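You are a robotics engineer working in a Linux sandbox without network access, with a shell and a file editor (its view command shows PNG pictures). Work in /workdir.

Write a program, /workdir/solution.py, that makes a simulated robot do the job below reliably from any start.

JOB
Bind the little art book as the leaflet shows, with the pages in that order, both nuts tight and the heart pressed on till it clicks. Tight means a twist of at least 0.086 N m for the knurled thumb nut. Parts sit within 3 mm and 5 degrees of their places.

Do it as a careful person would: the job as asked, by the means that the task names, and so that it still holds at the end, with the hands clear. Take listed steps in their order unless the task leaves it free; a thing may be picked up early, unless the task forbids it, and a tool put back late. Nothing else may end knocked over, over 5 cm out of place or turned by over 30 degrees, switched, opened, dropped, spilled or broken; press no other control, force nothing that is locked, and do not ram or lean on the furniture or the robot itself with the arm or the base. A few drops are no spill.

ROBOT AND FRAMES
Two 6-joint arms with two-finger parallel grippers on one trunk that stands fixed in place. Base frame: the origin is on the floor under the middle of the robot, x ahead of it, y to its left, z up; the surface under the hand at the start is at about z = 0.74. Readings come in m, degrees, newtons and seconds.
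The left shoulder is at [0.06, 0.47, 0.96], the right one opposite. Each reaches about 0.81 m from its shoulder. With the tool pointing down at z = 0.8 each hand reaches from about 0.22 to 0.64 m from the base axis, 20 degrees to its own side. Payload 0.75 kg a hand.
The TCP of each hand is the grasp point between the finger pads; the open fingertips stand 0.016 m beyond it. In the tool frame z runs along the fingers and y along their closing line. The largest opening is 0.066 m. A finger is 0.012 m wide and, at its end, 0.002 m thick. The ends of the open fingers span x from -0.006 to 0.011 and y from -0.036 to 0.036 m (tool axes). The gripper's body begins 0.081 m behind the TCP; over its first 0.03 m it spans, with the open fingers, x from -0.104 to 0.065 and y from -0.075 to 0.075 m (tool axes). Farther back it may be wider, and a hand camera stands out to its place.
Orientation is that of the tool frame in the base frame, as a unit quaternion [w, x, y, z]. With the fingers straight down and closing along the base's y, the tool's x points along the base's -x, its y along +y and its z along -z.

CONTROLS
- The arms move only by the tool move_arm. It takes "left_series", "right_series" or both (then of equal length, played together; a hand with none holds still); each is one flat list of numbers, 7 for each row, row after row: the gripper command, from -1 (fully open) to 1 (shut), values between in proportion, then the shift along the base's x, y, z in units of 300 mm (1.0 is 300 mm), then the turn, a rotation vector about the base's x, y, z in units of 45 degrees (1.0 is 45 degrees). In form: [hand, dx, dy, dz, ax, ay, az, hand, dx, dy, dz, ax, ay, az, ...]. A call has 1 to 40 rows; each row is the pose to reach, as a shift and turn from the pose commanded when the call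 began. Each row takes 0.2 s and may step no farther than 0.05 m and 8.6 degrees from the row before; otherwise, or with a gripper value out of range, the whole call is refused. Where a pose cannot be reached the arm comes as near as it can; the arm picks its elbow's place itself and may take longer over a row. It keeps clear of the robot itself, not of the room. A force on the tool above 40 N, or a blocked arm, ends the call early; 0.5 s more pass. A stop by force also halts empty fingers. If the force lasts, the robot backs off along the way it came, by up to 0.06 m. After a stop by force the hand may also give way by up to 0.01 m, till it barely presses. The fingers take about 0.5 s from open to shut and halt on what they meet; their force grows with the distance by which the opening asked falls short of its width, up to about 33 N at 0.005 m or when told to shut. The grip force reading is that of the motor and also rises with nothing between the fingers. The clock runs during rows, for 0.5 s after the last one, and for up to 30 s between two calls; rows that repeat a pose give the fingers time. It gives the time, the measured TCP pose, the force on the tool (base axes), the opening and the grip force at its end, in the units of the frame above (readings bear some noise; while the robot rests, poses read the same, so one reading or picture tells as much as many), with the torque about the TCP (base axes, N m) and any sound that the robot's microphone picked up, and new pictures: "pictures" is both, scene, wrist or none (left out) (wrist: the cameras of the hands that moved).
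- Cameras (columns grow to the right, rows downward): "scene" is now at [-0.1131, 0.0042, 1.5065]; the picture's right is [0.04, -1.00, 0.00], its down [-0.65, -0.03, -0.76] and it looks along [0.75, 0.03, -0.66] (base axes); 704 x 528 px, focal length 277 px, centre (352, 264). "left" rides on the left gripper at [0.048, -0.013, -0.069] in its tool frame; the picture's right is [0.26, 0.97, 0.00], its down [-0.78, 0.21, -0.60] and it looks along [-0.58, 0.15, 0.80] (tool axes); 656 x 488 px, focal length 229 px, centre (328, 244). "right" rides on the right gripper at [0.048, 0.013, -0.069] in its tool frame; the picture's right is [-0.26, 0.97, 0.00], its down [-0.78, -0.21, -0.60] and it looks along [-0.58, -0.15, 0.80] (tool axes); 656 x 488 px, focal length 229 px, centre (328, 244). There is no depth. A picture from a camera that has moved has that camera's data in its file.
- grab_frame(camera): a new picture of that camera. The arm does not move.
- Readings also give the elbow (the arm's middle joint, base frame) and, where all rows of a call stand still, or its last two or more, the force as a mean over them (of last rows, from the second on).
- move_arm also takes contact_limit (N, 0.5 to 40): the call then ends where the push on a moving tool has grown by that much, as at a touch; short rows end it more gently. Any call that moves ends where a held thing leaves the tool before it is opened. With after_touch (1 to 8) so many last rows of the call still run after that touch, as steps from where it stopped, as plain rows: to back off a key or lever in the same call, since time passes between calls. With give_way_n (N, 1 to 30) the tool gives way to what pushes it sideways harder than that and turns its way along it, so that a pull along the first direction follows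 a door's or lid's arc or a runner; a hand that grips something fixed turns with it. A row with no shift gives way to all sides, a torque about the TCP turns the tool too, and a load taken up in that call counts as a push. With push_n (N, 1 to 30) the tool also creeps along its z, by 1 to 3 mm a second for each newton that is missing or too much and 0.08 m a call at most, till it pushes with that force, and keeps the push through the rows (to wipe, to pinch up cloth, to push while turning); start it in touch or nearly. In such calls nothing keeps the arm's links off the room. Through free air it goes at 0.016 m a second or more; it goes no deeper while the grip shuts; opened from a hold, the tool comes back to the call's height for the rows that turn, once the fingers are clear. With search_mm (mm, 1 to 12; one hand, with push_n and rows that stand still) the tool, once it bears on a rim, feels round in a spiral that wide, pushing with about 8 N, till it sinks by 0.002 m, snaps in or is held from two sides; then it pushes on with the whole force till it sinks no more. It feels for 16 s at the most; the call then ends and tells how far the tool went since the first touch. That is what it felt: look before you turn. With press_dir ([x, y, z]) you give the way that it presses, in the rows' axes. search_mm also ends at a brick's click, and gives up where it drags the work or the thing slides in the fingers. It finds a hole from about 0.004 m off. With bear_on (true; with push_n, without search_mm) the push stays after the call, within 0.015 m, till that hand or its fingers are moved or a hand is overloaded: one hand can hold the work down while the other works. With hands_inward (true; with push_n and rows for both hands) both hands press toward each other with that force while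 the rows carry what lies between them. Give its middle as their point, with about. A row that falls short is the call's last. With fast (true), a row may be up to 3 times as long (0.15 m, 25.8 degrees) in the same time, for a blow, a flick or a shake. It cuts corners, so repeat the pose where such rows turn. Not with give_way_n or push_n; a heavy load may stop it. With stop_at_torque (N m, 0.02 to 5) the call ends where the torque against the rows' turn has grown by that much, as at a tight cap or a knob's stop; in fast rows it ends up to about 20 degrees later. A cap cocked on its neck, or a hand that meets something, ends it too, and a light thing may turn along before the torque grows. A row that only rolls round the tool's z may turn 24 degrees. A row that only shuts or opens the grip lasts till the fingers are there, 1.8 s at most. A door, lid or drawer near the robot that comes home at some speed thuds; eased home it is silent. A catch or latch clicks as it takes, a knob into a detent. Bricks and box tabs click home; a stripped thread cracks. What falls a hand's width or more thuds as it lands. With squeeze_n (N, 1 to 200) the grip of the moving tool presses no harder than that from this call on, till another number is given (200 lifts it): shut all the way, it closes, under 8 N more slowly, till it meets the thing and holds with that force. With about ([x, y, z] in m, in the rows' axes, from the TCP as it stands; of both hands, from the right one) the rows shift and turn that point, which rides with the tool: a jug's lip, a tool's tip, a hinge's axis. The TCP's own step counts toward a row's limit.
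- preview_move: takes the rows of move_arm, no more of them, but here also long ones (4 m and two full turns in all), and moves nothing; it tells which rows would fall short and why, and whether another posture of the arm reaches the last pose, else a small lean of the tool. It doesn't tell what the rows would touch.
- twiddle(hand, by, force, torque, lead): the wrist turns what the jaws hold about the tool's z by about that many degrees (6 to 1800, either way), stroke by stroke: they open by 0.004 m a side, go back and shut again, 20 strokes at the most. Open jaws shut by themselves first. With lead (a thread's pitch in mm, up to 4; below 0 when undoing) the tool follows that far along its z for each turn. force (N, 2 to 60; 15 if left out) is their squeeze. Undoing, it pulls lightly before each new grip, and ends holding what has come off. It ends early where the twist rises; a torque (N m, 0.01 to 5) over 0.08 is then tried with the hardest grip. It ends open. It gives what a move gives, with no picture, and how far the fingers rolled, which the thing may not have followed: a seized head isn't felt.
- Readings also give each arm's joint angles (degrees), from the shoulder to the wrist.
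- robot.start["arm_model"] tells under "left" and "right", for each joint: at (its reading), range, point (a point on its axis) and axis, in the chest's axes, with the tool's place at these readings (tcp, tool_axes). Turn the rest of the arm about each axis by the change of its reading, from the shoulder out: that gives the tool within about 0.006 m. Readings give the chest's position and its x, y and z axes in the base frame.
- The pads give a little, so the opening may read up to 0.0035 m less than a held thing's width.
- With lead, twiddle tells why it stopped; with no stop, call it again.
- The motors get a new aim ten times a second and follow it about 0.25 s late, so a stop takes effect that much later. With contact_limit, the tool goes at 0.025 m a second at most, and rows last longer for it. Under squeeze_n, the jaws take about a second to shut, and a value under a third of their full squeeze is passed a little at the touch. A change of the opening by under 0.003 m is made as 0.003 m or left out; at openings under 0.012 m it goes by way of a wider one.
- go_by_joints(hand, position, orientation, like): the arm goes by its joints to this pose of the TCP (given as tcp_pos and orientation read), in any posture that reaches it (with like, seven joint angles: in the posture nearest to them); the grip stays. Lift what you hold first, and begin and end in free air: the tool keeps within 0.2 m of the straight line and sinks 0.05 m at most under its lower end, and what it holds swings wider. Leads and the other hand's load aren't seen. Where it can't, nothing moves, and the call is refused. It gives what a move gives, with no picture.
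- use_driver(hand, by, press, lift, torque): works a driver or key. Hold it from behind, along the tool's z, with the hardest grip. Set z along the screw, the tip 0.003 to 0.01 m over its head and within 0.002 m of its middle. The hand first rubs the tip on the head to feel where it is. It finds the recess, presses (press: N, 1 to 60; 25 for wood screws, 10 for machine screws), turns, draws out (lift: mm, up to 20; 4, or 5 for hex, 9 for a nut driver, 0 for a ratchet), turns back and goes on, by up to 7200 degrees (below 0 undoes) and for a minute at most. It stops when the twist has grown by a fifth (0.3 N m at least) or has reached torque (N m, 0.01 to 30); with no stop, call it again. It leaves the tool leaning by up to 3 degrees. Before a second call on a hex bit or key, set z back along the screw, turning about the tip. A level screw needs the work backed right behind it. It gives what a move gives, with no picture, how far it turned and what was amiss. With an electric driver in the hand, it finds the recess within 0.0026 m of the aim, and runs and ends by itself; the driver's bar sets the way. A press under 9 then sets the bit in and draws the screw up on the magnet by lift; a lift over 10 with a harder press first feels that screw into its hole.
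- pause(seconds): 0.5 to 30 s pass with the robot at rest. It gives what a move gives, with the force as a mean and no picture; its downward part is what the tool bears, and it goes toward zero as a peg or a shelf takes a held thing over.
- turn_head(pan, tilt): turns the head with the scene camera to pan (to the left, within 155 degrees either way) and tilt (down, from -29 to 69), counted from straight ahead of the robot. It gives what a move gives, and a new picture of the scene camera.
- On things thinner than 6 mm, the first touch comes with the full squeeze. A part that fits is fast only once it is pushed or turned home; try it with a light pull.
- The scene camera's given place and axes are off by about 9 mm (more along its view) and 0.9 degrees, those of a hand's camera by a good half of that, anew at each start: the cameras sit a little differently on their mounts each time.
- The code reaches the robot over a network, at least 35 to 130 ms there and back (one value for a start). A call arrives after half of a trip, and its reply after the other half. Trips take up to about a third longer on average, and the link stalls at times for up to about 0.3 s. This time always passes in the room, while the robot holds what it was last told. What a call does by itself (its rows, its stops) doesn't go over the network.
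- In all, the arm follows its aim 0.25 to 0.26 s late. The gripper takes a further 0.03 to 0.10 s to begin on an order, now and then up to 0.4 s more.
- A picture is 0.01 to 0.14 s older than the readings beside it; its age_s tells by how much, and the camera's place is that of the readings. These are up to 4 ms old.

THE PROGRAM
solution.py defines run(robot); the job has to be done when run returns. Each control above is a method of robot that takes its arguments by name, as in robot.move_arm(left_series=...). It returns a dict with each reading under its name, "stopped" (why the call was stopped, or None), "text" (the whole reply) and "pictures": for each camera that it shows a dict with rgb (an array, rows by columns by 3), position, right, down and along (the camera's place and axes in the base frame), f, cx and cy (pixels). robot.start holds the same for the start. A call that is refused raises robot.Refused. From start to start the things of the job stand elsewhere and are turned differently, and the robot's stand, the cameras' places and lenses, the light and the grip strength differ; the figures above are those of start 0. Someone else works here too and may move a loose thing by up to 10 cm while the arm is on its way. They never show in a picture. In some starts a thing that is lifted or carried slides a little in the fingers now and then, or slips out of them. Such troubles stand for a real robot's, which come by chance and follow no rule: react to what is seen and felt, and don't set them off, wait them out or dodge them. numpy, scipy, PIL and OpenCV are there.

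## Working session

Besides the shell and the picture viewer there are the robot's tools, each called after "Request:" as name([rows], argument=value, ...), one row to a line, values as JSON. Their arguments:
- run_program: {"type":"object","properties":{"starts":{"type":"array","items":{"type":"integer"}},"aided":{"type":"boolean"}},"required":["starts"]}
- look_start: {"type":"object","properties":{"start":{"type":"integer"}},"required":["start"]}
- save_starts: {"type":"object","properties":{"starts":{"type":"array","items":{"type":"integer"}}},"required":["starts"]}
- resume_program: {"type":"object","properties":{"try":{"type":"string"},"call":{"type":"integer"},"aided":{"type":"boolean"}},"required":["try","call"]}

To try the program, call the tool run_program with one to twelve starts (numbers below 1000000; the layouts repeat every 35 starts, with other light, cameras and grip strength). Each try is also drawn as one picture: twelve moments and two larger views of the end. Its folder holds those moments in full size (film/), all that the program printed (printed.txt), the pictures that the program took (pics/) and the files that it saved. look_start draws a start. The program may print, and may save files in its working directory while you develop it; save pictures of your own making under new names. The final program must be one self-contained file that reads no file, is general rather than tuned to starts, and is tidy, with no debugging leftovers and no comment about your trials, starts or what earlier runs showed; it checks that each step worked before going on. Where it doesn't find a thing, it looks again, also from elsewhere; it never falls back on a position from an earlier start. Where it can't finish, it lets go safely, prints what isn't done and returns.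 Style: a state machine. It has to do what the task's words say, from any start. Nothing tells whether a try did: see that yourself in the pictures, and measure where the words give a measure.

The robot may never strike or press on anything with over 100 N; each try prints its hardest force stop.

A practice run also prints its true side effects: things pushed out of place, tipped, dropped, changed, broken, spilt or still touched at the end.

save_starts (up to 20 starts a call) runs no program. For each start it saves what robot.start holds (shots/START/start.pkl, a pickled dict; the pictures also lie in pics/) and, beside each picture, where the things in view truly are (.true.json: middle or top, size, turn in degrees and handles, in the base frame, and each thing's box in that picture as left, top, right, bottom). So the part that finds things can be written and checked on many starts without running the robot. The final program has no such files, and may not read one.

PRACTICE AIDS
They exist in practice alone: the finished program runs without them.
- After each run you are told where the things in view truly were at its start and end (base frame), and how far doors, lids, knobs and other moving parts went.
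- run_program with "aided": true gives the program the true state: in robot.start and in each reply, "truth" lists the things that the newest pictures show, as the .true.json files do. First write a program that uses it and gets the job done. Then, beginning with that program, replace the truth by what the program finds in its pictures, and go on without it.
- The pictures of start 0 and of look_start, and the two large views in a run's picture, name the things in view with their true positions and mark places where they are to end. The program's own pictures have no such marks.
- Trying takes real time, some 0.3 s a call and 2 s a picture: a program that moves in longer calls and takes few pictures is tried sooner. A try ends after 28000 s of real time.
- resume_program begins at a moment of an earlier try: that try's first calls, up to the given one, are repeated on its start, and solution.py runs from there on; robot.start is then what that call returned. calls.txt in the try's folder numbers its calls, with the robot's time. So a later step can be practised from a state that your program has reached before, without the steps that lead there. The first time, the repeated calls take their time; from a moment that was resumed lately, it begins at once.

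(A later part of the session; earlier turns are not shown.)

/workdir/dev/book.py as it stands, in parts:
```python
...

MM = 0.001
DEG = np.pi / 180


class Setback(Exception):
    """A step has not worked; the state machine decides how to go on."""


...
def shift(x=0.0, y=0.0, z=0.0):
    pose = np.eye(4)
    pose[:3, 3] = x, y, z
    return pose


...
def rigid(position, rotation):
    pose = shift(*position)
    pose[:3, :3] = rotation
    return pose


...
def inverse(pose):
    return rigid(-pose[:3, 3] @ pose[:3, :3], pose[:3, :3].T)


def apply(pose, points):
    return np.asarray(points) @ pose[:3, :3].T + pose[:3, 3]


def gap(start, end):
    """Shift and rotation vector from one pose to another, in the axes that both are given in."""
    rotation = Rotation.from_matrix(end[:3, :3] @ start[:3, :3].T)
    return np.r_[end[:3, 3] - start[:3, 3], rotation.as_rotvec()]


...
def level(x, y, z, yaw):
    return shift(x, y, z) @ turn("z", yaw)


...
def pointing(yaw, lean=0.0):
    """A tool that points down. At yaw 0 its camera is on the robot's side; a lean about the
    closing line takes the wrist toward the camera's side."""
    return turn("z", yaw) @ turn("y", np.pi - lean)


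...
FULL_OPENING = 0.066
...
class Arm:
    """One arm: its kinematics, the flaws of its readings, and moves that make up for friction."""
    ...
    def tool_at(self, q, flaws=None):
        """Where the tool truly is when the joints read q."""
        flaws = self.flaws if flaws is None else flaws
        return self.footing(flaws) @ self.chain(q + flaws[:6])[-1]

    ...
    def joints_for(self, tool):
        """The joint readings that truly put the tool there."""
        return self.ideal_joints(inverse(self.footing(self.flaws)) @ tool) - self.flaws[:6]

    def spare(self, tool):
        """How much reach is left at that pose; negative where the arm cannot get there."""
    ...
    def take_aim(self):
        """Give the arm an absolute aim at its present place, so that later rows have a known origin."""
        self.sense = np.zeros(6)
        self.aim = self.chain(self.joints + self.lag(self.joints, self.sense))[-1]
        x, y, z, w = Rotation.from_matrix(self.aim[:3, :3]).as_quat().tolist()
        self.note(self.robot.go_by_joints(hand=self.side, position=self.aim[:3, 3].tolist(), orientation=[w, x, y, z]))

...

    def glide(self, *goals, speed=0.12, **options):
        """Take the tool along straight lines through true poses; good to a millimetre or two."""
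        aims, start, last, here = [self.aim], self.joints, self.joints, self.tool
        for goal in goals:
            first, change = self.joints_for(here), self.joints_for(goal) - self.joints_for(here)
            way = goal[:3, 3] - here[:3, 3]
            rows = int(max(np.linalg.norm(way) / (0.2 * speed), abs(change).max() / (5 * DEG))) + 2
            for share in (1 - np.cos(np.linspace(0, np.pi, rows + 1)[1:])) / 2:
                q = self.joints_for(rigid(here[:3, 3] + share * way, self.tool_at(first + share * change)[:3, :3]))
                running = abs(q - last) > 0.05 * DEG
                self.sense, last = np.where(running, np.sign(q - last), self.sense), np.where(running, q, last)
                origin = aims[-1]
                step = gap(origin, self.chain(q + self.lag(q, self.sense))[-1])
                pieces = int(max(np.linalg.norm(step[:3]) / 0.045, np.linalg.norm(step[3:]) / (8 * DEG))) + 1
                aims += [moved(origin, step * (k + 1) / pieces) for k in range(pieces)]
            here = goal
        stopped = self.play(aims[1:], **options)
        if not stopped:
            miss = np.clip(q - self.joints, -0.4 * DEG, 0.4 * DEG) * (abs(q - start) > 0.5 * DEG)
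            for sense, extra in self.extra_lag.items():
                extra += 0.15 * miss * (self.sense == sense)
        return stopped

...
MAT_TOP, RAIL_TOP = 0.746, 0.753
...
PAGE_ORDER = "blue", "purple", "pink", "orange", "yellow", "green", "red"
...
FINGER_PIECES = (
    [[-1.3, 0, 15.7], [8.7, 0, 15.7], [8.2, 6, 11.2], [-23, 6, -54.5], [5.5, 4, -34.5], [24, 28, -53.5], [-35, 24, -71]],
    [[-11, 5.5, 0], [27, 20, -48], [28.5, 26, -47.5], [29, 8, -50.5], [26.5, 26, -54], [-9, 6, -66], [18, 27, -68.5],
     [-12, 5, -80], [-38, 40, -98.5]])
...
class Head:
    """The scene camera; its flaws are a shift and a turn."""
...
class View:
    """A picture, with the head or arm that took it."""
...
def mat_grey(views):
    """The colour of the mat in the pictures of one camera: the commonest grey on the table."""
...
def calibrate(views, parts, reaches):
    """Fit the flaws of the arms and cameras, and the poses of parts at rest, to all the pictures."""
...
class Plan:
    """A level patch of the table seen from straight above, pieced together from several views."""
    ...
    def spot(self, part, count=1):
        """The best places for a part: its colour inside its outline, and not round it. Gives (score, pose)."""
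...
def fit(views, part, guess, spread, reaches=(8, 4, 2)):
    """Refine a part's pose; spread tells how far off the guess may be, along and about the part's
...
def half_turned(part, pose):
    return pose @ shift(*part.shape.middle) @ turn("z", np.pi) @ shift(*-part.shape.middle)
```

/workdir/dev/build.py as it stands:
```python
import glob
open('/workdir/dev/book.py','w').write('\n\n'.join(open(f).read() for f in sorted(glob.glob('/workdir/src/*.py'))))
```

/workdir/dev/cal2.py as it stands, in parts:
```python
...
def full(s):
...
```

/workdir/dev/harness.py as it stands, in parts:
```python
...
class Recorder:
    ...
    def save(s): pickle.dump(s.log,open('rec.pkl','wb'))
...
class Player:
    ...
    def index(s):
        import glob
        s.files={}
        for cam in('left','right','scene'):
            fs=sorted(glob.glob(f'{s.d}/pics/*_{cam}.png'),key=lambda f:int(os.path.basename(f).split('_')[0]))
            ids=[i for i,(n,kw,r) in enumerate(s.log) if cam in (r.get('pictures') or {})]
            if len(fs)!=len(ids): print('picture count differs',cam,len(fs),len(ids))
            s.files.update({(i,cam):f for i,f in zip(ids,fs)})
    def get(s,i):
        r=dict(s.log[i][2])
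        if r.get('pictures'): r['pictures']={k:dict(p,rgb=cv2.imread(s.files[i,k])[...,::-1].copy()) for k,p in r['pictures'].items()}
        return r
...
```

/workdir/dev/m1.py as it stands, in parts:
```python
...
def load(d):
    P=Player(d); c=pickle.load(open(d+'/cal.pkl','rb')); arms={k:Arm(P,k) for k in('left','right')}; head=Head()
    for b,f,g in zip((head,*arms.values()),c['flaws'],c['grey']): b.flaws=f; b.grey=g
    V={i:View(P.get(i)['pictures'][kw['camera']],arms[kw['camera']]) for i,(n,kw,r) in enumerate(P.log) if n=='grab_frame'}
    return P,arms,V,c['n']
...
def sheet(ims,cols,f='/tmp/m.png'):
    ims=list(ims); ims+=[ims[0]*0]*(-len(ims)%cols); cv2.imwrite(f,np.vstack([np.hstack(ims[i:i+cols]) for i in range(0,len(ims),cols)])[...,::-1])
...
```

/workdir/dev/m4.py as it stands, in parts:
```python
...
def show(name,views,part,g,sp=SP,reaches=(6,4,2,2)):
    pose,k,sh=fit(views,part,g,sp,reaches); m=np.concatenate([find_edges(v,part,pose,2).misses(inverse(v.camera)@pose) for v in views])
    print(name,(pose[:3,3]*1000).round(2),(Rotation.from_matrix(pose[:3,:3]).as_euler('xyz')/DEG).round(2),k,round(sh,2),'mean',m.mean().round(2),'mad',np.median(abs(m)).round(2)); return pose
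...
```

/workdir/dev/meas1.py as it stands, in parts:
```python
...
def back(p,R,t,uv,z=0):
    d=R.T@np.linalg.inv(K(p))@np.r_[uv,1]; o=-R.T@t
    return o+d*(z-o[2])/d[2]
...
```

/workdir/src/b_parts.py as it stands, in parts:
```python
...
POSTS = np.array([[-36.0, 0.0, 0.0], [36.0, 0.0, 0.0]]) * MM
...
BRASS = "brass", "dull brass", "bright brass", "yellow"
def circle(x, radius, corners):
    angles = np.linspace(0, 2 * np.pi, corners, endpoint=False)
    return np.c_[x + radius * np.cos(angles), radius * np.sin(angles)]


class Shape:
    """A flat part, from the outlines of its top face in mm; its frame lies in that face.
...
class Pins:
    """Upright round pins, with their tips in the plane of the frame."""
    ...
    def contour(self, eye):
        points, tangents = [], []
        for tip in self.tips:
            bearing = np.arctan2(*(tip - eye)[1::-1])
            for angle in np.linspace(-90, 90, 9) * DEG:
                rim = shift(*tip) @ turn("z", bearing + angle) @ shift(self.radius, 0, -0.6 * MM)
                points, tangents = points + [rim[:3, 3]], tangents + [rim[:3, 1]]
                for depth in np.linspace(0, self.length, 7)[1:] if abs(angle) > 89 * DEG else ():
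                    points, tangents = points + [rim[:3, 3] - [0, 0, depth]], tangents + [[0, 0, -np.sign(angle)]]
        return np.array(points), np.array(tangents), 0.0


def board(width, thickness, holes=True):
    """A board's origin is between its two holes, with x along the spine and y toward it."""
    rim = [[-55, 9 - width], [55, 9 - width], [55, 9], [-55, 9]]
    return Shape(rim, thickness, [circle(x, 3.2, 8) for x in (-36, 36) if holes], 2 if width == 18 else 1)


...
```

View /tmp/m.png

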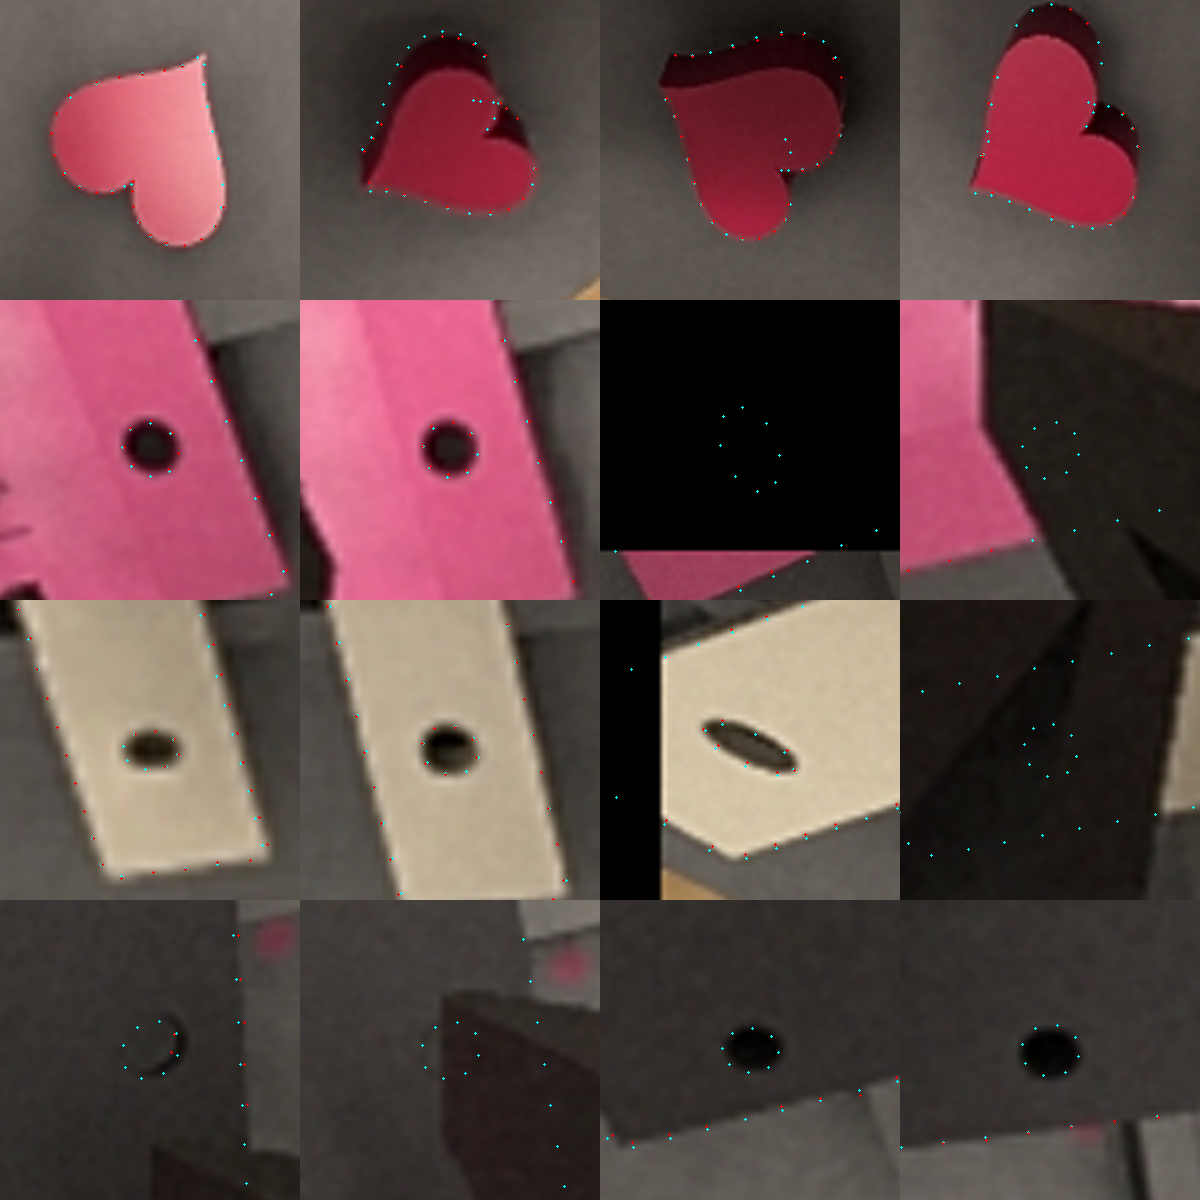

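```bash
cd /workdir
python3 - <<'E'
p='/workdir/src/b_parts.py'; s=open(p).read()
s=s.replace("shift(self.radius, 0, -0.6 * MM)","shift(self.radius, 0, -0.4 * MM)").replace("np.linspace(0, self.length, 7)[1:]","np.linspace(0, self.length, 5)[1:]")
a=s.index('def board(')
s=s[:a]+'''def rectangle(width):
    """A board's rim. Its origin is between the two holes, with x along the spine and y toward it."""
    return [[-55, 9 - width], [55, 9 - width], [55, 9], [-55, 9]]


def heart_outline():
    t = -np.radians(np.r_[15:165:10, 180, 205:355:10])
    return np.c_[16 * np.sin(t) ** 3, 13 * np.cos(t) - 5 * np.cos(2 * t) - 2 * np.cos(3 * t) - np.cos(4 * t)] * 30 / 32


HOLES = circle(-36, 3.25, 8), circle(36, 3.25, 8)
PAGE = Shape(rectangle(58), 3.0, HOLES)
SPACER = Shape(rectangle(18), 4.0, HOLES, symmetry=2)
FRONT_COVER = Shape(rectangle(58), 3.0, chunky=True)
BACK_COVER = Shape(rectangle(58), 6.0, chunky=True)
NUT = Shape(circle(0, 10.4, 32), 11.0, symmetry=12, chunky=True)
HEART = Shape(heart_outline(), 10.5, chunky=True)
POST_HEIGHT = 55 * MM
STUD = np.array([0.0, -27.0, 5.0]) * MM


@dataclass(eq=False)
class Part:
    name: str
    shape: Shape
    colours: tuple
    pose: np.ndarray = None

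    @property
    def middle(self):
        return apply(self.pose, self.shape.middle)

    def corners(self):
        """The corners of the body in its own frame."""
        return np.array([[x, y, z] for x, y in self.shape.outlines[0] for z in (0, -self.shape.thickness)])
'''
open(p,'w').write(s)
E
python3 dev/build.py; cat > dev/m6.py <<'E'
from m4 import *
for t in(3,4,5,6,7):
    show(f'back {t}',C[21:],Part('c',Shape(rectangle(58),t,chunky=True),('dark',)),level(.4332,.0669,.752,142*DEG))
for t in(2,3,4,5):
    pf=show(f'front {t}',C[14:21],Part('f',Shape(rectangle(58),t,chunky=True),('dark',)),level(.5656,-.0864,.756,-90.4*DEG))
pf=level(.5656,-.0864,.756,-90.4*DEG)
st=Part('s',Pins(np.zeros((1,3)),.002,.003),BRASS); ps=show('stud',C[14:21],st,pf@shift(*STUD),np.r_[[3*MM]*3,1e-4,1e-4,1e-4]); print(apply(inverse(pf),ps[:3,3])*1000)
show(f'posts',C[21:],Part('p',Pins(POSTS,2.4*MM,.005),BRASS),level(.43323,.06687,.807,141.9*DEG),np.r_[[3*MM]*3,1e-4,1e-4,.05])
p=Plan(A,(.25,-.35),(.85,.55),.753,.0006); im=np.clip(p.colours*115,0,255).astype(np.uint8).transpose(1,0,2)[::-1,::-1]; cv2.imwrite('/tmp/m.png',im[...,::-1])
E
python3 dev/m6.py
```

```text
back 3 [433.22  66.81 752.07] [ -0.34   0.06 141.95] 438 0.93 mean -0.19 mad 0.43
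back 4 [433.27  66.82 752.22] [ -0.07  -0.02 141.95] 442 0.94 mean -0.12 mad 0.43
back 5 [433.31  66.85 752.44] [  0.28  -0.1  141.94] 443 0.94 mean -0.03 mad 0.43
back 6 [433.36  66.87 752.54] [  0.47  -0.14 141.96] 437 0.93 mean 0.05 mad 0.48
back 7 [433.34  66.86 752.49] [  0.38  -0.13 141.96] 421 0.89 mean 0.11 mad 0.46
front 2 [565.44 -86.5  756.59] [  0.85   0.47 -90.26] 338 0.81 mean -0.39 mad 0.82
front 3 [565.57 -86.46 756.48] [  0.18   0.32 -90.32] 360 0.87 mean -0.29 mad 0.83
front 4 [565.71 -86.43 756.4 ] [ -0.5    0.15 -90.38] 364 0.88 mean -0.08 mad 0.83
front 5 [565.81 -86.48 756.39] [ -1.24   0.07 -90.37] 356 0.86 mean 0.01 mad 0.97
stud [537.61 -86.18 760.16] [  0.   -0.  -90.4] 36 0.42 mean -0.41 mad 0.93
[ -0.02 -27.99   4.16]
posts [433.36  66.77 807.03] [  0.     0.   141.84] 133 0.65 mean 0.43 mad 1.24
```

View /tmp/m.png

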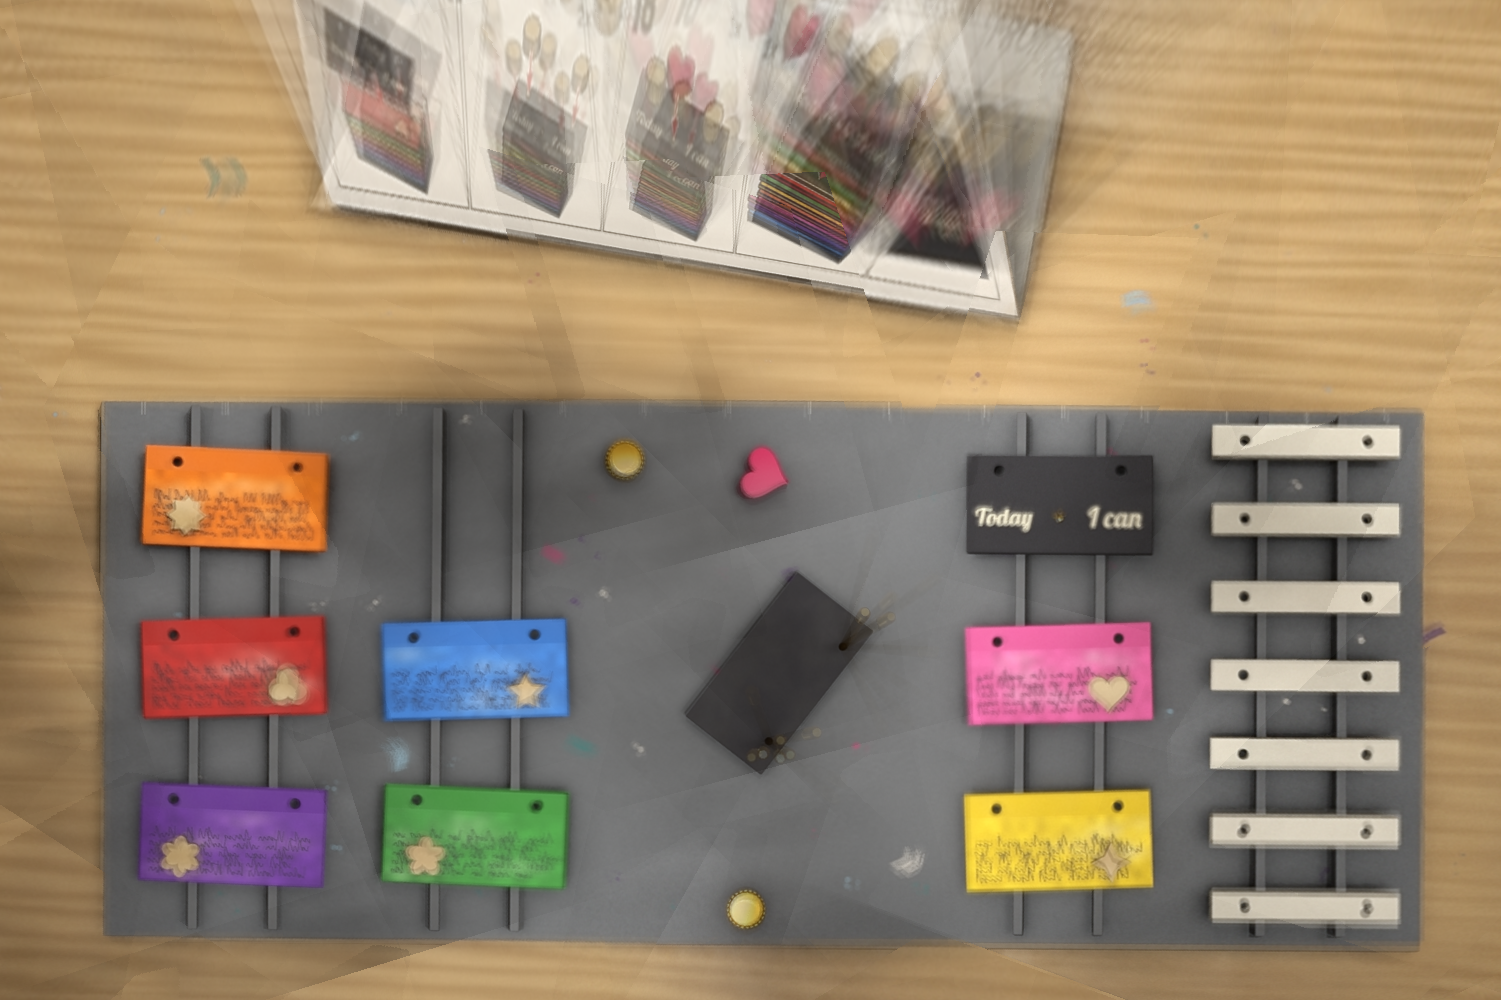

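```bash
cd /workdir && sed -i 's/STUD = np.array(\[0.0, -27.0, 5.0\])/STUD = np.array([0.0, -28.0, 4.5])/' src/b_parts.py && cat > src/d_room.py <<'E'
# ---------------------------------------------------------------------------------------------
# Room to move
# ---------------------------------------------------------------------------------------------

STAND_FRONT, STAND_TOP = 0.168, 0.83
FINGER_LINES = np.concatenate([np.linspace(a, b, 8) for piece in FINGER_PIECES
                               for a, b in itertools.combinations(piece, 2)]) * MM
BODY = np.array([[x, y, z] for z in (-75, -110, -160, -220) for x in np.linspace(-110, 70, 16)
                 for y in np.linspace(-80, 80, 15) if z == -75 or abs(y) == 80 or x in (-110, 70)]) * MM


def hand_points(opening):
    finger = FINGER_LINES + [0, opening / 2, 0]
    return np.concatenate([finger, finger * [1, -1, 1], BODY])


class Relief:
    """The heights of what is on the table, as a grid."""

    cell, low = 1.5 * MM, np.array([0.0, -0.7])

    def __init__(self, other=None):
        self.heights = np.full((700, 1100), MAT_TOP, np.float32) if other is None else other.heights.copy()

    def cells(self, points):
        return np.clip(np.round((points[..., :2] - self.low) / self.cell), 0, [699, 1099]).astype(np.int32)

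    def add(self, corners, margin, z=None):
        """Enter a convex body with a margin round it; it is as high as its highest corner."""
        hull = cv2.convexHull(self.cells(np.asarray(corners))[:, ::-1].copy())
        mask = cv2.fillConvexPoly(np.zeros(self.heights.shape, np.uint8), hull, 1)
        cv2.polylines(mask, [hull], True, 1, max(1, round(2 * margin / self.cell)))
        np.maximum(self.heights, np.max(corners, axis=0)[2] if z is None else z, out=self.heights, where=mask > 0)

    def clearance(self, points):
        rows, columns = self.cells(points).T
        return (points[:, 2] - self.heights[rows, columns]).min()
E
cat > src/e_work.py <<'E'
# ---------------------------------------------------------------------------------------------
# Looking about
# ---------------------------------------------------------------------------------------------

AT_REST = np.array([15 * MM, 15 * MM, 0.3 * MM, 0.002, 0.002, 0.2])
ANYHOW = np.array([10 * MM, 10 * MM, 4 * MM, 0.06, 0.06, 0.2])
# Hand poses for the first pictures: yaw, lean and the camera's height over the table.
SURVEY_LOOKS = ((90, -25, 0.15), (60, -10, 0.2), (0, -15, 0.16), (-50, 15, 0.2), (-90, 20, 0.17), (0, 15, 0.19),
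                (100, 0, 0.17))


class Workshop:
    """What the robot knows of the table, and how it moves and looks about there."""

    def __init__(self, robot):
        self.robot, self.head = robot, Head()
        self.arms = [Arm(robot, side) for side in ("left", "right")]
        self.pages = [Part(colour + " page", PAGE, (colour,)) for colour in PAGE_ORDER]
        self.spacers = [Part("spacer", SPACER, ("white",)) for _ in self.pages]
        self.front = Part("front cover", FRONT_COVER, ("dark",))
        self.back = Part("back cover", BACK_COVER, ("dark",))
        self.nuts = [Part("nut", NUT, BRASS) for _ in POSTS]
        self.heart = Part("heart", HEART, ("crimson", "maroon", "pink"))
        self.loose = [*self.pages, *self.spacers, self.front, *self.nuts, self.heart]
        self.bound = [self.back]
        self.load, self.active = {}, None
        self.furniture = Relief()
        self.furniture.add([[0, -1, 0], [STAND_FRONT, -1, 0], [STAND_FRONT, 1, 0], [0, 1, 0]], 0, STAND_TOP)

    # Room

    @property
    def tips(self):
        """The frame between the tips of the posts."""
        return self.back.pose @ shift(z=POST_HEIGHT)

    def relief(self, without=()):
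        relief = Relief(self.furniture)
        carried = [part for part, _ in self.load.values()]
        for part in self.loose + self.bound:
            if part.pose is not None and part not in carried and part not in without:
                top = apply(part.pose, part.corners())
                relief.add(top, 1.5 * MM, top[:, 2].max() + (3 * MM if part.shape is PAGE else 0))
        if self.back.pose is not None and self.back not in carried and self.back not in without:
            for tip in apply(self.tips, POSTS):
                relief.add([tip], 7 * MM)
        return relief

    def moving_points(self, arm):
        """The hand and what it carries, in the tool's frame."""
        points = hand_points(max(arm.opening, FULL_OPENING * (1 - arm.grip) / 2))
        if arm not in self.load:
            return points
        part, held = self.load[arm]
        return np.concatenate([points, apply(held, part.underside())])

    def travel(self, arm, goal, margin=12 * MM):
        """Go up, across and down to a pose, no higher than the way needs."""
        if self.active not in (None, arm):
            self.park(self.active)
        self.active = arm
        relief, points, here = self.relief(), self.moving_points(arm), arm.tool
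        for rise, inward in itertools.product(np.arange(0, 0.3, 0.01), (0, 0.05, 0.1)):
            ends = [shift(z=max(0, min(here[2, 3], goal[2, 3]) + rise - pose[2, 3])) @ pose for pose in (here, goal)]
            route = [ends[0], *(shift(-inward) @ end for end in ends if inward), ends[1]]
            poses = [pose for a, b in zip(route, route[1:]) for pose in arm.line(a, b, np.linspace(0, 1, 24))]
            if all(relief.clearance(apply(pose, points)) > margin for pose in poses):
                break
        else:
            raise Setback("there is no free way for the hand")
        route = [pose for last, pose in zip([here] + route, route + [goal]) if abs(gap(last, pose)).max() > 1e-4]
        if arm.glide(*route, speed=0.15 if arm in self.load else 0.22):
            raise Setback("a move was stopped: " + str(arm.reply["stopped"]))

    def park(self, arm):
        self.active = arm
        self.travel(arm, shift(0.3, 0.5 * arm.sign, 1.03) @ pointing(0))
        self.active = None

    # Pictures

    def snap(self, arm):
        return View(self.robot.grab_frame(camera=arm.side)["pictures"][arm.side], arm)

    def vantage(self, arm, target, yaw, lean, height, relief):
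        """A pose with the target in the clear part of the picture, drawn in till it is free and in reach."""
        tool, points = pointing(yaw, lean), self.moving_points(arm)
        sight = tool[:3, :3] @ [-0.25, 0, 1]
        tool[:3, 3] = target + sight / sight[2] * height - tool[:3, :3] @ arm.mount[:3, 3]
        tool[0, 3] = max(tool[0, 3], 0.27)
        home = np.array([0.32, 0.3 * arm.sign, tool[2, 3] + 0.08])
        for share in np.linspace(0, 1, 30):
            pose = shift(*share * (home - tool[:3, 3])) @ tool
            if arm.spare(pose) > 3 * MM and relief.clearance(apply(pose, points)) > 15 * MM:
                return pose
        return None

    def look_at(self, arm, target, yaw, lean, height):
        """A list with one picture of the target, or an empty one if there is no such pose."""
        pose = self.vantage(arm, target, yaw, lean, height, self.relief())
        if pose is None:
            return []
        self.travel(arm, pose)
        return [self.snap(arm)]

    def overview(self):
        for arm in self.arms:
            self.park(arm)
        return View(self.robot.turn_head(pan=8, tilt=50)["pictures"]["scene"], self.head)

    def survey(self):
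        """Find the pages, calibrate both arms on them, and find everything else."""
        for arm in self.arms:
            arm.take_aim()
        scene = self.overview()
        self.head.grey = mat_grey([scene])
        plan = Plan([scene], (0.2, -0.45), (0.8, 0.75), RAIL_TOP + PAGE.thickness, 3 * MM)
        for page in self.pages:
            page.pose = plan.spot(page)[0][1]
        bare, self.furniture = self.furniture, Relief(self.furniture)
        far = max(page.middle[0] for page in self.pages) + 0.07
        self.furniture.add([[0, -1, 0], [1, -1, 0], [1, 1, 0], [0, 1, 0]], 0, 0.815)
        self.furniture.add([[far, -1, 0], [1, -1, 0], [1, 1, 0], [far, 1, 0]], 0, 1.05)
        views = []
        for arm in self.arms:
            nearest = sorted(self.pages, key=lambda page: np.linalg.norm(page.middle - arm.shoulder))
            targets = itertools.cycle(nearest[:4 if arm.sign > 0 else 3])
            own = [view for (yaw, lean, height), page in zip(SURVEY_LOOKS + SURVEY_LOOKS[::-1], targets)
                   for view in self.look_at(arm, page.middle, arm.sign * yaw * DEG, lean * DEG, height)]
            arm.grey = mat_grey(own)
            views += own
        calibrate([scene] + views, self.pages, (60, 60, 40, 30, 20, 12, 6))
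        for page in self.pages:
            guesses = page.pose, half_turned(page, page.pose)
            page.pose = max((fit(views, page, guess, AT_REST, (2,)) for guess in guesses), key=lambda f: f[1])[0]
        miss, _, _ = calibrate([scene] + views, self.pages, (4, 3, 2, 2))
        log("calibrated", len(views), len(miss), np.median(abs(miss)))  #DEV
        self.bare, self.scene, self.views = bare, scene, views
E
python3 - <<'E'
p='/workdir/src/a_core.py'; s=open(p).read()
s=s.replace('''    def glide(self, *goals''','''    def line(self, start, end, shares):
        """Poses on the straight way between two others; the tool turns as the joints take it."""
        first, last = self.joints_for(start), self.joints_for(end)
        return [rigid(start[:3, 3] + share * (end - start)[:3, 3], self.tool_at(first + share * (last - first))[:3, :3])
                for share in shares]

    def glide(self, *goals''')
s=s.replace('''        aims, start, last, here = [self.aim], self.joints, self.joints, self.tool
        for goal in goals:
            first, change = self.joints_for(here), self.joints_for(goal) - self.joints_for(here)
            way = goal[:3, 3] - here[:3, 3]
            rows = int(max(np.linalg.norm(way) / (0.2 * speed), abs(change).max() / (5 * DEG))) + 2
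            for share in (1 - np.cos(np.linspace(0, np.pi, rows + 1)[1:])) / 2:
                q = self.joints_for(rigid(here[:3, 3] + share * way, self.tool_at(first + share * change)[:3, :3]))
''','''        aims, here = [self.aim], self.tool
        q = start = last = self.joints
        for goal in goals:
            way, change = (goal - here)[:3, 3], self.joints_for(goal) - self.joints_for(here)
            rows = int(max(np.linalg.norm(way) / (0.2 * speed), abs(change).max() / (6 * DEG))) + 2
            for pose in self.line(here, goal, (1 - np.cos(np.linspace(0, np.pi, rows + 1)[1:])) / 2):
                q = self.joints_for(pose)
''')
s=s.replace('''class Setback''','''def log(*a):  #DEV
    with open("notes.txt", "a") as f:  #DEV
        print(*[np.round(x, 2) if isinstance(x, (np.ndarray, float, np.floating)) else x for x in a], file=f)  #DEV


class Setback''')
s=s.replace("MM = 0.001\n","np.set_printoptions(linewidth=200, suppress=True)  #DEV\nMM = 0.001\n")
open(p,'w').write(s)
p='/workdir/src/b_parts.py'; s=open(p).read()
s+='''
    def underside(self):
        """Points all over the part's bottom face, in its own frame."""
        rim = self.shape.points - self.shape.middle
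        return np.concatenate([rim, rim / 2]) + self.shape.middle - [0, 0, self.shape.thickness]
'''
open(p,'w').write(s)
E
python3 dev/build.py
cat > solution.py <<'E'
import sys; sys.path.insert(0,'/workdir/dev')
from book import *
from harness import Recorder
import pickle
def run(robot):
    robot=Recorder(robot)
    try:
        w=Workshop(robot); w.survey()
        pickle.dump(dict(flaws=[b.flaws for b in(w.head,*w.arms)],grey=[b.grey for b in(w.head,*w.arms)],n=len(robot.log),pages=[p.pose for p in w.pages]),open('cal.pkl','wb'))
        for a in w.arms:
            ys=[p.middle[1] for p in w.pages]; xs=[p.middle[0] for p in w.pages]
            y=min(ys)+(.175 if a.sign>0 else -.1)
            for x,yaw in((min(xs)+.03,90),(max(xs)-.02,90),(max(xs)-.03,20)):
                w.look_at(a,np.array([x,y,.755]),a.sign*yaw*DEG,-12*DEG,.2)
    finally: robot.save()
E
```

```text
(no output)
```

Request:
run_program(starts=[0,4,7,10,11,2])

```text
start 0: the program ran to its end; ended at 160 s after 76 calls; force stops 0; side effects: none; picture: runs/014_start0/film.png
truly, at the start (base frame, m): back cover middle [0.631, 0.186, 0.777], turned -95.0 degrees; painted page middle [0.528, 0.272, 0.756], turned -87.0 degrees; spacer strip middle [0.401, -0.226, 0.755], turned -89.0 degrees; painted page middle [0.424, 0.415, 0.756], turned -91.0 degrees; spacer strip middle [0.447, -0.225, 0.755], turned -89.0 degrees; painted page middle [0.536, -0.078, 0.756], turned -87.0 degrees; spacer strip middle [0.493, -0.224, 0.755], turned -89.0 degrees; painted page middle [0.624, 0.42, 0.756], turned -91.0 degrees; spacer strip middle [0.539, -0.223, 0.755], turned -89.0 degrees; painted page middle [0.436, -0.08, 0.756], turned -87.0 degrees; spacer strip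 middle [0.585, -0.221, 0.755], turned -89.0 degrees; painted page middle [0.428, 0.27, 0.756], turned -91.0 degrees; spacer strip middle [0.631, -0.22, 0.755], turned -89.0 degrees; painted page middle [0.524, 0.417, 0.756], turned -87.0 degrees; spacer strip middle [0.677, -0.219, 0.755], turned -89.0 degrees; front cover middle [0.636, -0.075, 0.757], turned -89.0 degrees
truly, at the end (base frame, m): back cover middle [0.631, 0.186, 0.777], turned -95.0 degrees; painted page middle [0.528, 0.272, 0.756], turned -87.0 degrees; spacer strip middle [0.401, -0.226, 0.755], turned -89.0 degrees; painted page middle [0.424, 0.415, 0.756], turned -91.0 degrees; spacer strip middle [0.447, -0.225, 0.755], turned -89.0 degrees; painted page middle [0.536, -0.078, 0.756], turned -87.0 degrees; spacer strip middle [0.493, -0.224, 0.755], turned -89.0 degrees; painted page middle [0.624, 0.42, 0.756], turned -91.0 degrees; spacer strip middle [0.539, -0.223, 0.755], turned -89.0 degrees; painted page middle [0.436, -0.08, 0.756], turned -87.0 degrees; spacer strip middle [0.585, -0.221, 0.755], turned -89.0 degrees; painted page middle [0.428, 0.27, 0.756], turned -91.0 degrees; spacer strip middle [0.631, -0.22, 0.755], turned -89.0 degrees; painted page middle [0.524, 0.417, 0.756], turned -87.0 degrees; spacer strip middle [0.677, -0.219, 0.755], turned -89.0 degrees; front cover middle [0.636, -0.075, 0.757], turned -89.0 degrees

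start 4: the program ran to its end; ended at 158 s after 76 calls; force stops 0; side effects: none; picture: runs/014_start4/film.png
truly, at the start (base frame, m): back cover middle [0.339, 0.349, 0.777], turned -169.0 degrees; painted page middle [0.426, 0.465, 0.756], turned -88.0 degrees; spacer strip middle [0.291, -0.031, 0.755], turned -90.0 degrees; painted page middle [0.325, 0.61, 0.756], turned -92.0 degrees; spacer strip middle [0.337, -0.03, 0.755], turned -90.0 degrees; painted page middle [0.428, 0.115, 0.756], turned -88.0 degrees; spacer strip middle [0.383, -0.03, 0.755], turned -90.0 degrees; painted page middle [0.525, 0.611, 0.756], turned -92.0 degrees; spacer strip middle [0.429, -0.03, 0.755], turned -90.0 degrees; painted page middle [0.328, 0.115, 0.756], turned -88.0 degrees; spacer strip middle [0.475, -0.029, 0.755], turned -90.0 degrees; painted page middle [0.326, 0.465, 0.756], turned -92.0 degrees; spacer strip middle [0.521, -0.029, 0.755], turned -90.0 degrees; painted page middle [0.425, 0.61, 0.756], turned -88.0 degrees; spacer strip middle [0.567, -0.029, 0.755], turned -90.0 degrees; front cover middle [0.528, 0.116, 0.757], turned -90.0 degrees
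truly, at the end (base frame, m): back cover middle [0.339, 0.349, 0.777], turned -169.0 degrees; painted page middle [0.426, 0.465, 0.756], turned -88.0 degrees; spacer strip middle [0.291, -0.031, 0.755], turned -90.0 degrees; painted page middle [0.325, 0.61, 0.756], turned -92.0 degrees; spacer strip middle [0.337, -0.03, 0.755], turned -90.0 degrees; painted page middle [0.428, 0.115, 0.756], turned -88.0 degrees; spacer strip middle [0.383, -0.03, 0.755], turned -90.0 degrees; painted page middle [0.525, 0.611, 0.756], turned -92.0 degrees; spacer strip middle [0.429, -0.03, 0.755], turned -90.0 degrees; painted page middle [0.328, 0.115, 0.756], turned -88.0 degrees; spacer strip middle [0.475, -0.029, 0.755], turned -90.0 degrees; painted page middle [0.326, 0.465, 0.756], turned -92.0 degrees; spacer strip middle [0.521, -0.029, 0.755], turned -90.0 degrees; painted page middle [0.425, 0.61, 0.756], turned -88.0 degrees; spacer strip middle [0.567, -0.029, 0.755], turned -90.0 degrees; front cover middle [0.528, 0.116, 0.757], turned -90.0 degrees

start 7: the program ran to its end; ended at 164 s after 76 calls; force stops 0; side effects: none; picture: runs/014_start7/film.png
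truly, at the start (base frame, m): back cover middle [0.375, 0.269, 0.777], turned -82.0 degrees; painted page middle [0.388, 0.425, 0.756], turned -90.0 degrees; spacer strip middle [0.237, -0.066, 0.755], turned -92.0 degrees; painted page middle [0.292, 0.572, 0.756], turned -94.0 degrees; spacer strip middle [0.283, -0.068, 0.755], turned -92.0 degrees; painted page middle [0.379, 0.075, 0.756], turned -90.0 degrees; spacer strip middle [0.329, -0.069, 0.755], turned -92.0 degrees; painted page middle [0.492, 0.567, 0.756], turned -94.0 degrees; spacer strip middle [0.375, -0.07, 0.755], turned -92.0 degrees; painted page middle [0.279, 0.078, 0.756], turned -90.0 degrees; spacer strip middle [0.421, -0.071, 0.755], turned -92.0 degrees; painted page middle [0.288, 0.428, 0.756], turned -94.0 degrees; spacer strip middle [0.467, -0.072, 0.755], turned -92.0 degrees; painted page middle [0.392, 0.57, 0.756], turned -90.0 degrees; spacer strip middle [0.513, -0.074, 0.755], turned -92.0 degrees; front cover middle [0.479, 0.072, 0.757], turned -92.0 degrees
truly, at the end (base frame, m): back cover middle [0.375, 0.269, 0.777], turned -82.0 degrees; painted page middle [0.388, 0.425, 0.756], turned -90.0 degrees; spacer strip middle [0.237, -0.066, 0.755], turned -92.0 degrees; painted page middle [0.292, 0.572, 0.756], turned -94.0 degrees; spacer strip middle [0.283, -0.068, 0.755], turned -92.0 degrees; painted page middle [0.379, 0.075, 0.756], turned -90.0 degrees; spacer strip middle [0.329, -0.069, 0.755], turned -92.0 degrees; painted page middle [0.492, 0.567, 0.756], turned -94.0 degrees; spacer strip middle [0.375, -0.07, 0.755], turned -92.0 degrees; painted page middle [0.279, 0.078, 0.756], turned -90.0 degrees; spacer strip middle [0.421, -0.071, 0.755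], turned -92.0 degrees; painted page middle [0.288, 0.428, 0.756], turned -94.0 degrees; spacer strip middle [0.467, -0.072, 0.755], turned -92.0 degrees; painted page middle [0.392, 0.57, 0.756], turned -90.0 degrees; spacer strip middle [0.513, -0.074, 0.755], turned -92.0 degrees; front cover middle [0.479, 0.072, 0.757], turned -92.0 degrees

start 10: the program ran to its end; ended at 161 s after 76 calls; force stops 0; side effects: none; picture: runs/014_start10/film.png
truly, at the start (base frame, m): back cover middle [0.574, 0.01, 0.777], turned -129.0 degrees; painted page middle [0.43, 0.207, 0.756], turned -89.0 degrees; spacer strip middle [0.281, -0.285, 0.755], turned -91.0 degrees; painted page middle [0.333, 0.354, 0.756], turned -93.0 degrees; spacer strip middle [0.327, -0.286, 0.755], turned -91.0 degrees; painted page middle [0.422, -0.143, 0.756], turned -89.0 degrees; spacer strip middle [0.373, -0.287, 0.755], turned -91.0 degrees; painted page middle [0.533, 0.35, 0.756], turned -93.0 degrees; spacer strip middle [0.419, -0.288, 0.755], turned -91.0 degrees; painted page middle [0.322, -0.141, 0.756], turned -89.0 degrees; spacer strip middle [0.465, -0.289, 0.755], turned -91.0 degrees; painted page middle [0.33, 0.209, 0.756], turned -93.0 degrees; spacer strip middle [0.511, -0.29, 0.755], turned -91.0 degrees; painted page middle [0.433, 0.352, 0.756], turned -89.0 degrees; spacer strip middle [0.557, -0.291, 0.755], turned -91.0 degrees; front cover middle [0.522, -0.145, 0.757], turned -91.0 degrees
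truly, at the end (base frame, m): back cover middle [0.574, 0.01, 0.777], turned -129.0 degrees; painted page middle [0.43, 0.207, 0.756], turned -89.0 degrees; spacer strip middle [0.281, -0.285, 0.755], turned -91.0 degrees; painted page middle [0.333, 0.354, 0.756], turned -93.0 degrees; spacer strip middle [0.327, -0.286, 0.755], turned -91.0 degrees; painted page middle [0.422, -0.143, 0.756], turned -89.0 degrees; spacer strip middle [0.373, -0.287, 0.755], turned -91.0 degrees; painted page middle [0.533, 0.35, 0.756], turned -93.0 degrees; spacer strip middle [0.419, -0.288, 0.755], turned -91.0 degrees; painted page middle [0.322, -0.141, 0.756], turned -89.0 degrees; spacer strip middle [0.465, -0.289, 0.755], turned -91.0 degrees; painted page middle [0.33, 0.209, 0.756], turned -93.0 degrees; spacer strip middle [0.511, -0.29, 0.755], turned -91.0 degrees; painted page middle [0.433, 0.352, 0.756], turned -89.0 degrees; spacer strip middle [0.557, -0.291, 0.755], turned -91.0 degrees; front cover middle [0.522, -0.145, 0.757], turned -91.0 degrees

start 11: the program ran to its end; ended at 161 s after 76 calls; force stops 0; side effects: none; picture: runs/014_start11/film.png
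truly, at the start (base frame, m): back cover middle [0.533, 0.158, 0.777], turned 13.0 degrees; painted page middle [0.385, 0.23, 0.756], turned -89.0 degrees; spacer strip middle [0.241, -0.264, 0.755], turned -91.0 degrees; painted page middle [0.287, 0.376, 0.756], turned -93.0 degrees; spacer strip middle [0.287, -0.264, 0.755], turned -91.0 degrees; painted page middle [0.381, -0.12, 0.756], turned -89.0 degrees; spacer strip middle [0.333, -0.265, 0.755], turned -91.0 degrees; painted page middle [0.487, 0.373, 0.756], turned -93.0 degrees; spacer strip middle [0.379, -0.265, 0.755], turned -91.0 degrees; painted page middle [0.281, -0.119, 0.756], turned -89.0 degrees; spacer strip middle [0.425, -0.266, 0.755], turned -91.0 degrees; painted page middle [0.285, 0.231, 0.756], turned -93.0 degrees; spacer strip middle [0.471, -0.267, 0.755], turned -91.0 degrees; painted page middle [0.387, 0.375, 0.756], turned -89.0 degrees; spacer strip middle [0.517, -0.267, 0.755], turned -91.0 degrees; front cover middle [0.481, -0.122, 0.757], turned -91.0 degrees
truly, at the end (base frame, m): back cover middle [0.533, 0.158, 0.777], turned 13.0 degrees; painted page middle [0.385, 0.23, 0.756], turned -89.0 degrees; spacer strip middle [0.241, -0.264, 0.755], turned -91.0 degrees; painted page middle [0.287, 0.376, 0.756], turned -93.0 degrees; spacer strip middle [0.287, -0.264, 0.755], turned -91.0 degrees; painted page middle [0.381, -0.12, 0.756], turned -89.0 degrees; spacer strip middle [0.333, -0.265, 0.755], turned -91.0 degrees; painted page middle [0.487, 0.373, 0.756], turned -93.0 degrees; spacer strip middle [0.379, -0.265, 0.755], turned -91.0 degrees; painted page middle [0.281, -0.119, 0.756], turned -89.0 degrees; spacer strip middle [0.425, -0.266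, 0.755], turned -91.0 degrees; painted page middle [0.285, 0.231, 0.756], turned -93.0 degrees; spacer strip middle [0.471, -0.267, 0.755], turned -91.0 degrees; painted page middle [0.387, 0.375, 0.756], turned -89.0 degrees; spacer strip middle [0.517, -0.267, 0.755], turned -91.0 degrees; front cover middle [0.481, -0.122, 0.757], turned -91.0 degrees

start 2: the program ran to its end; ended at 163 s after 76 calls; force stops 0; side effects: none; picture: runs/014_start2/film.png
truly, at the start (base frame, m): back cover middle [0.571, 0.17, 0.777], turned 24.0 degrees; painted page middle [0.446, 0.307, 0.756], turned -92.0 degrees; spacer strip middle [0.275, -0.177, 0.755], turned -94.0 degrees; painted page middle [0.357, 0.459, 0.756], turned -96.0 degrees; spacer strip middle [0.321, -0.181, 0.755], turned -94.0 degrees; painted page middle [0.422, -0.042, 0.756], turned -92.0 degrees; spacer strip middle [0.367, -0.184, 0.755], turned -94.0 degrees; painted page middle [0.556, 0.445, 0.756], turned -96.0 degrees; spacer strip middle [0.412, -0.187, 0.755], turned -94.0 degrees; painted page middle [0.323, -0.035, 0.756], turned -92.0 degrees; spacer strip middle [0.458, -0.19, 0.755], turned -94.0 degrees; painted page middle [0.347, 0.314, 0.756], turned -96.0 degrees; spacer strip middle [0.504, -0.193, 0.755], turned -94.0 degrees; painted page middle [0.456, 0.452, 0.756], turned -92.0 degrees; spacer strip middle [0.55, -0.196, 0.755], turned -94.0 degrees; front cover middle [0.522, -0.049, 0.757], turned -94.0 degrees
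truly, at the end (base frame, m): back cover middle [0.571, 0.17, 0.777], turned 24.0 degrees; painted page middle [0.446, 0.307, 0.756], turned -92.0 degrees; spacer strip middle [0.275, -0.177, 0.755], turned -94.0 degrees; painted page middle [0.357, 0.459, 0.756], turned -96.0 degrees; spacer strip middle [0.321, -0.181, 0.755], turned -94.0 degrees; painted page middle [0.422, -0.042, 0.756], turned -92.0 degrees; spacer strip middle [0.367, -0.184, 0.755], turned -94.0 degrees; painted page middle [0.556, 0.445, 0.756], turned -96.0 degrees; spacer strip middle [0.412, -0.187, 0.755], turned -94.0 degrees; painted page middle [0.323, -0.035, 0.756], turned -92.0 degrees; spacer strip middle [0.458, -0.19, 0.755], turned -94.0 degrees; painted page middle [0.347, 0.314, 0.756], turned -96.0 degrees; spacer strip middle [0.504, -0.193, 0.755], turned -94.0 degrees; painted page middle [0.456, 0.452, 0.756], turned -92.0 degrees; spacer strip middle [0.55, -0.196, 0.755], turned -94.0 degrees; front cover middle [0.522, -0.049, 0.757], turned -94.0 degrees
```

```bash
cd /workdir && cat runs/014_start*/notes.txt; cat > dev/m7.py <<'E'
from m1 import *
def load2(d):
    P,arms,V,n=load(d); c=pickle.load(open(d+'/cal.pkl','rb')); head=Head(); head.flaws=c['flaws'][0]; head.grey=c['grey'][0]
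    i=[i for i,l in enumerate(P.log) if l[0]=='turn_head'][0]
    return P,arms,View(P.get(i)['pictures']['scene'],head),list(V.values()),c
if __name__=='__main__':
  ims=[]
  for s in(0,4,7,10,11,2):
    P,arms,scene,views,c=load2(f'runs/014_start{s}')
    col=scene.rgb/scene.bearer.grey; m=((col.min(-1)>1.45)&(col.max(-1)<1.25*col.min(-1))).astype(np.uint8)
    im=scene.rgb.copy(); im[m>0]=im[m>0]*[.6,1,.6]; ims.append(im[40:400,60:660])
    print(s,(np.concatenate([a.flaws for a in arms.values()])/np.tile(np.r_[[DEG]*6,[MM]*3,[DEG]*3,[MM]*3,[DEG]*3],2)).round(1))
  sheet(ims,3)
E
python3 dev/m7.py
```

```text
calibrated 28 7420 0.39
calibrated 28 7181 0.48
calibrated 28 8587 0.37
calibrated 28 7139 0.56
calibrated 28 6850 0.4
calibrated 28 7088 0.48
0 [  0.   -0.1   0.1  -1.1   1.8  -0.8   5.1  -0.3   2.3   0.1   0.3   0.  -10.6   3.9   4.1   0.7  -0.1   0.   -0.9  -0.1  -0.    3.5   2.   -1.4   7.5  -1.5   2.7   0.2   0.4  -0.    3.6   0.3   3.3
  -0.1  -0.4  -0. ]
4 [-1.  -0.3 -0.1  3.7 -2.3 -0.2  2.6  2.6  1.3 -0.2  0.4  0.  -6.1  1.6  3.  -0.1 -0.2  0.   0.  -0.2  0.1 -0.5 -2.3  0.8  2.4 -0.7  4.4 -0.3  0.4  0.  -0.4 -1.7 -2.4 -0.  -0.7  0. ]
7 [-1.4  0.9 -0.3  6.2 -0.1  0.2  7.7 -0.5  1.7 -0.3 -0.7  0.  -0.4  0.1  0.   0.3 -1.  -0.   0.2 -0.6  0.3 -2.3  0.2  1.2  3.6 -2.9  1.5 -0.2  0.6  0.  -3.6  3.2 -4.4 -0.3  0.1 -0. ]
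10 [-1.4 -0.5  0.2  2.9 -1.8  3.2  0.3  3.3  2.9 -0.1  0.6  0.  -0.1  1.8 -1.5 -0.3 -0.1 -0.1  0.5  0.  -0.2 -0.2  2.1 -1.5 17.9  2.6  2.  -0.1  0.5  0.   0.9  3.9  0.4  0.2 -0.8 -0.1]
11 [-1.   0.  -0.2  2.8 -1.8  0.1  7.2  1.9  1.4 -0.1  0.2  0.   7.2 -1.  -1.7 -0.2 -0.4 -0.  -0.3  0.1  0.1  1.6 -2.5 -3.4  8.5 -2.5  2.4 -0.1  0.  -0.   6.3  1.3  8.4 -0.   0.4 -0.1]
2 [-0.8 -0.1  0.4  2.4  2.5 -0.7 11.3 -1.1  2.7  0.1  0.2  0.  -1.1 -3.3  1.4  0.1  0.3  0.   0.5  0.5 -0.1 -1.8  1.5 -0.4  6.4 -1.6  3.5 -0.1  0.1  0.  -0.8  2.3 -3.   0.2 -0.3 -0. ]
```

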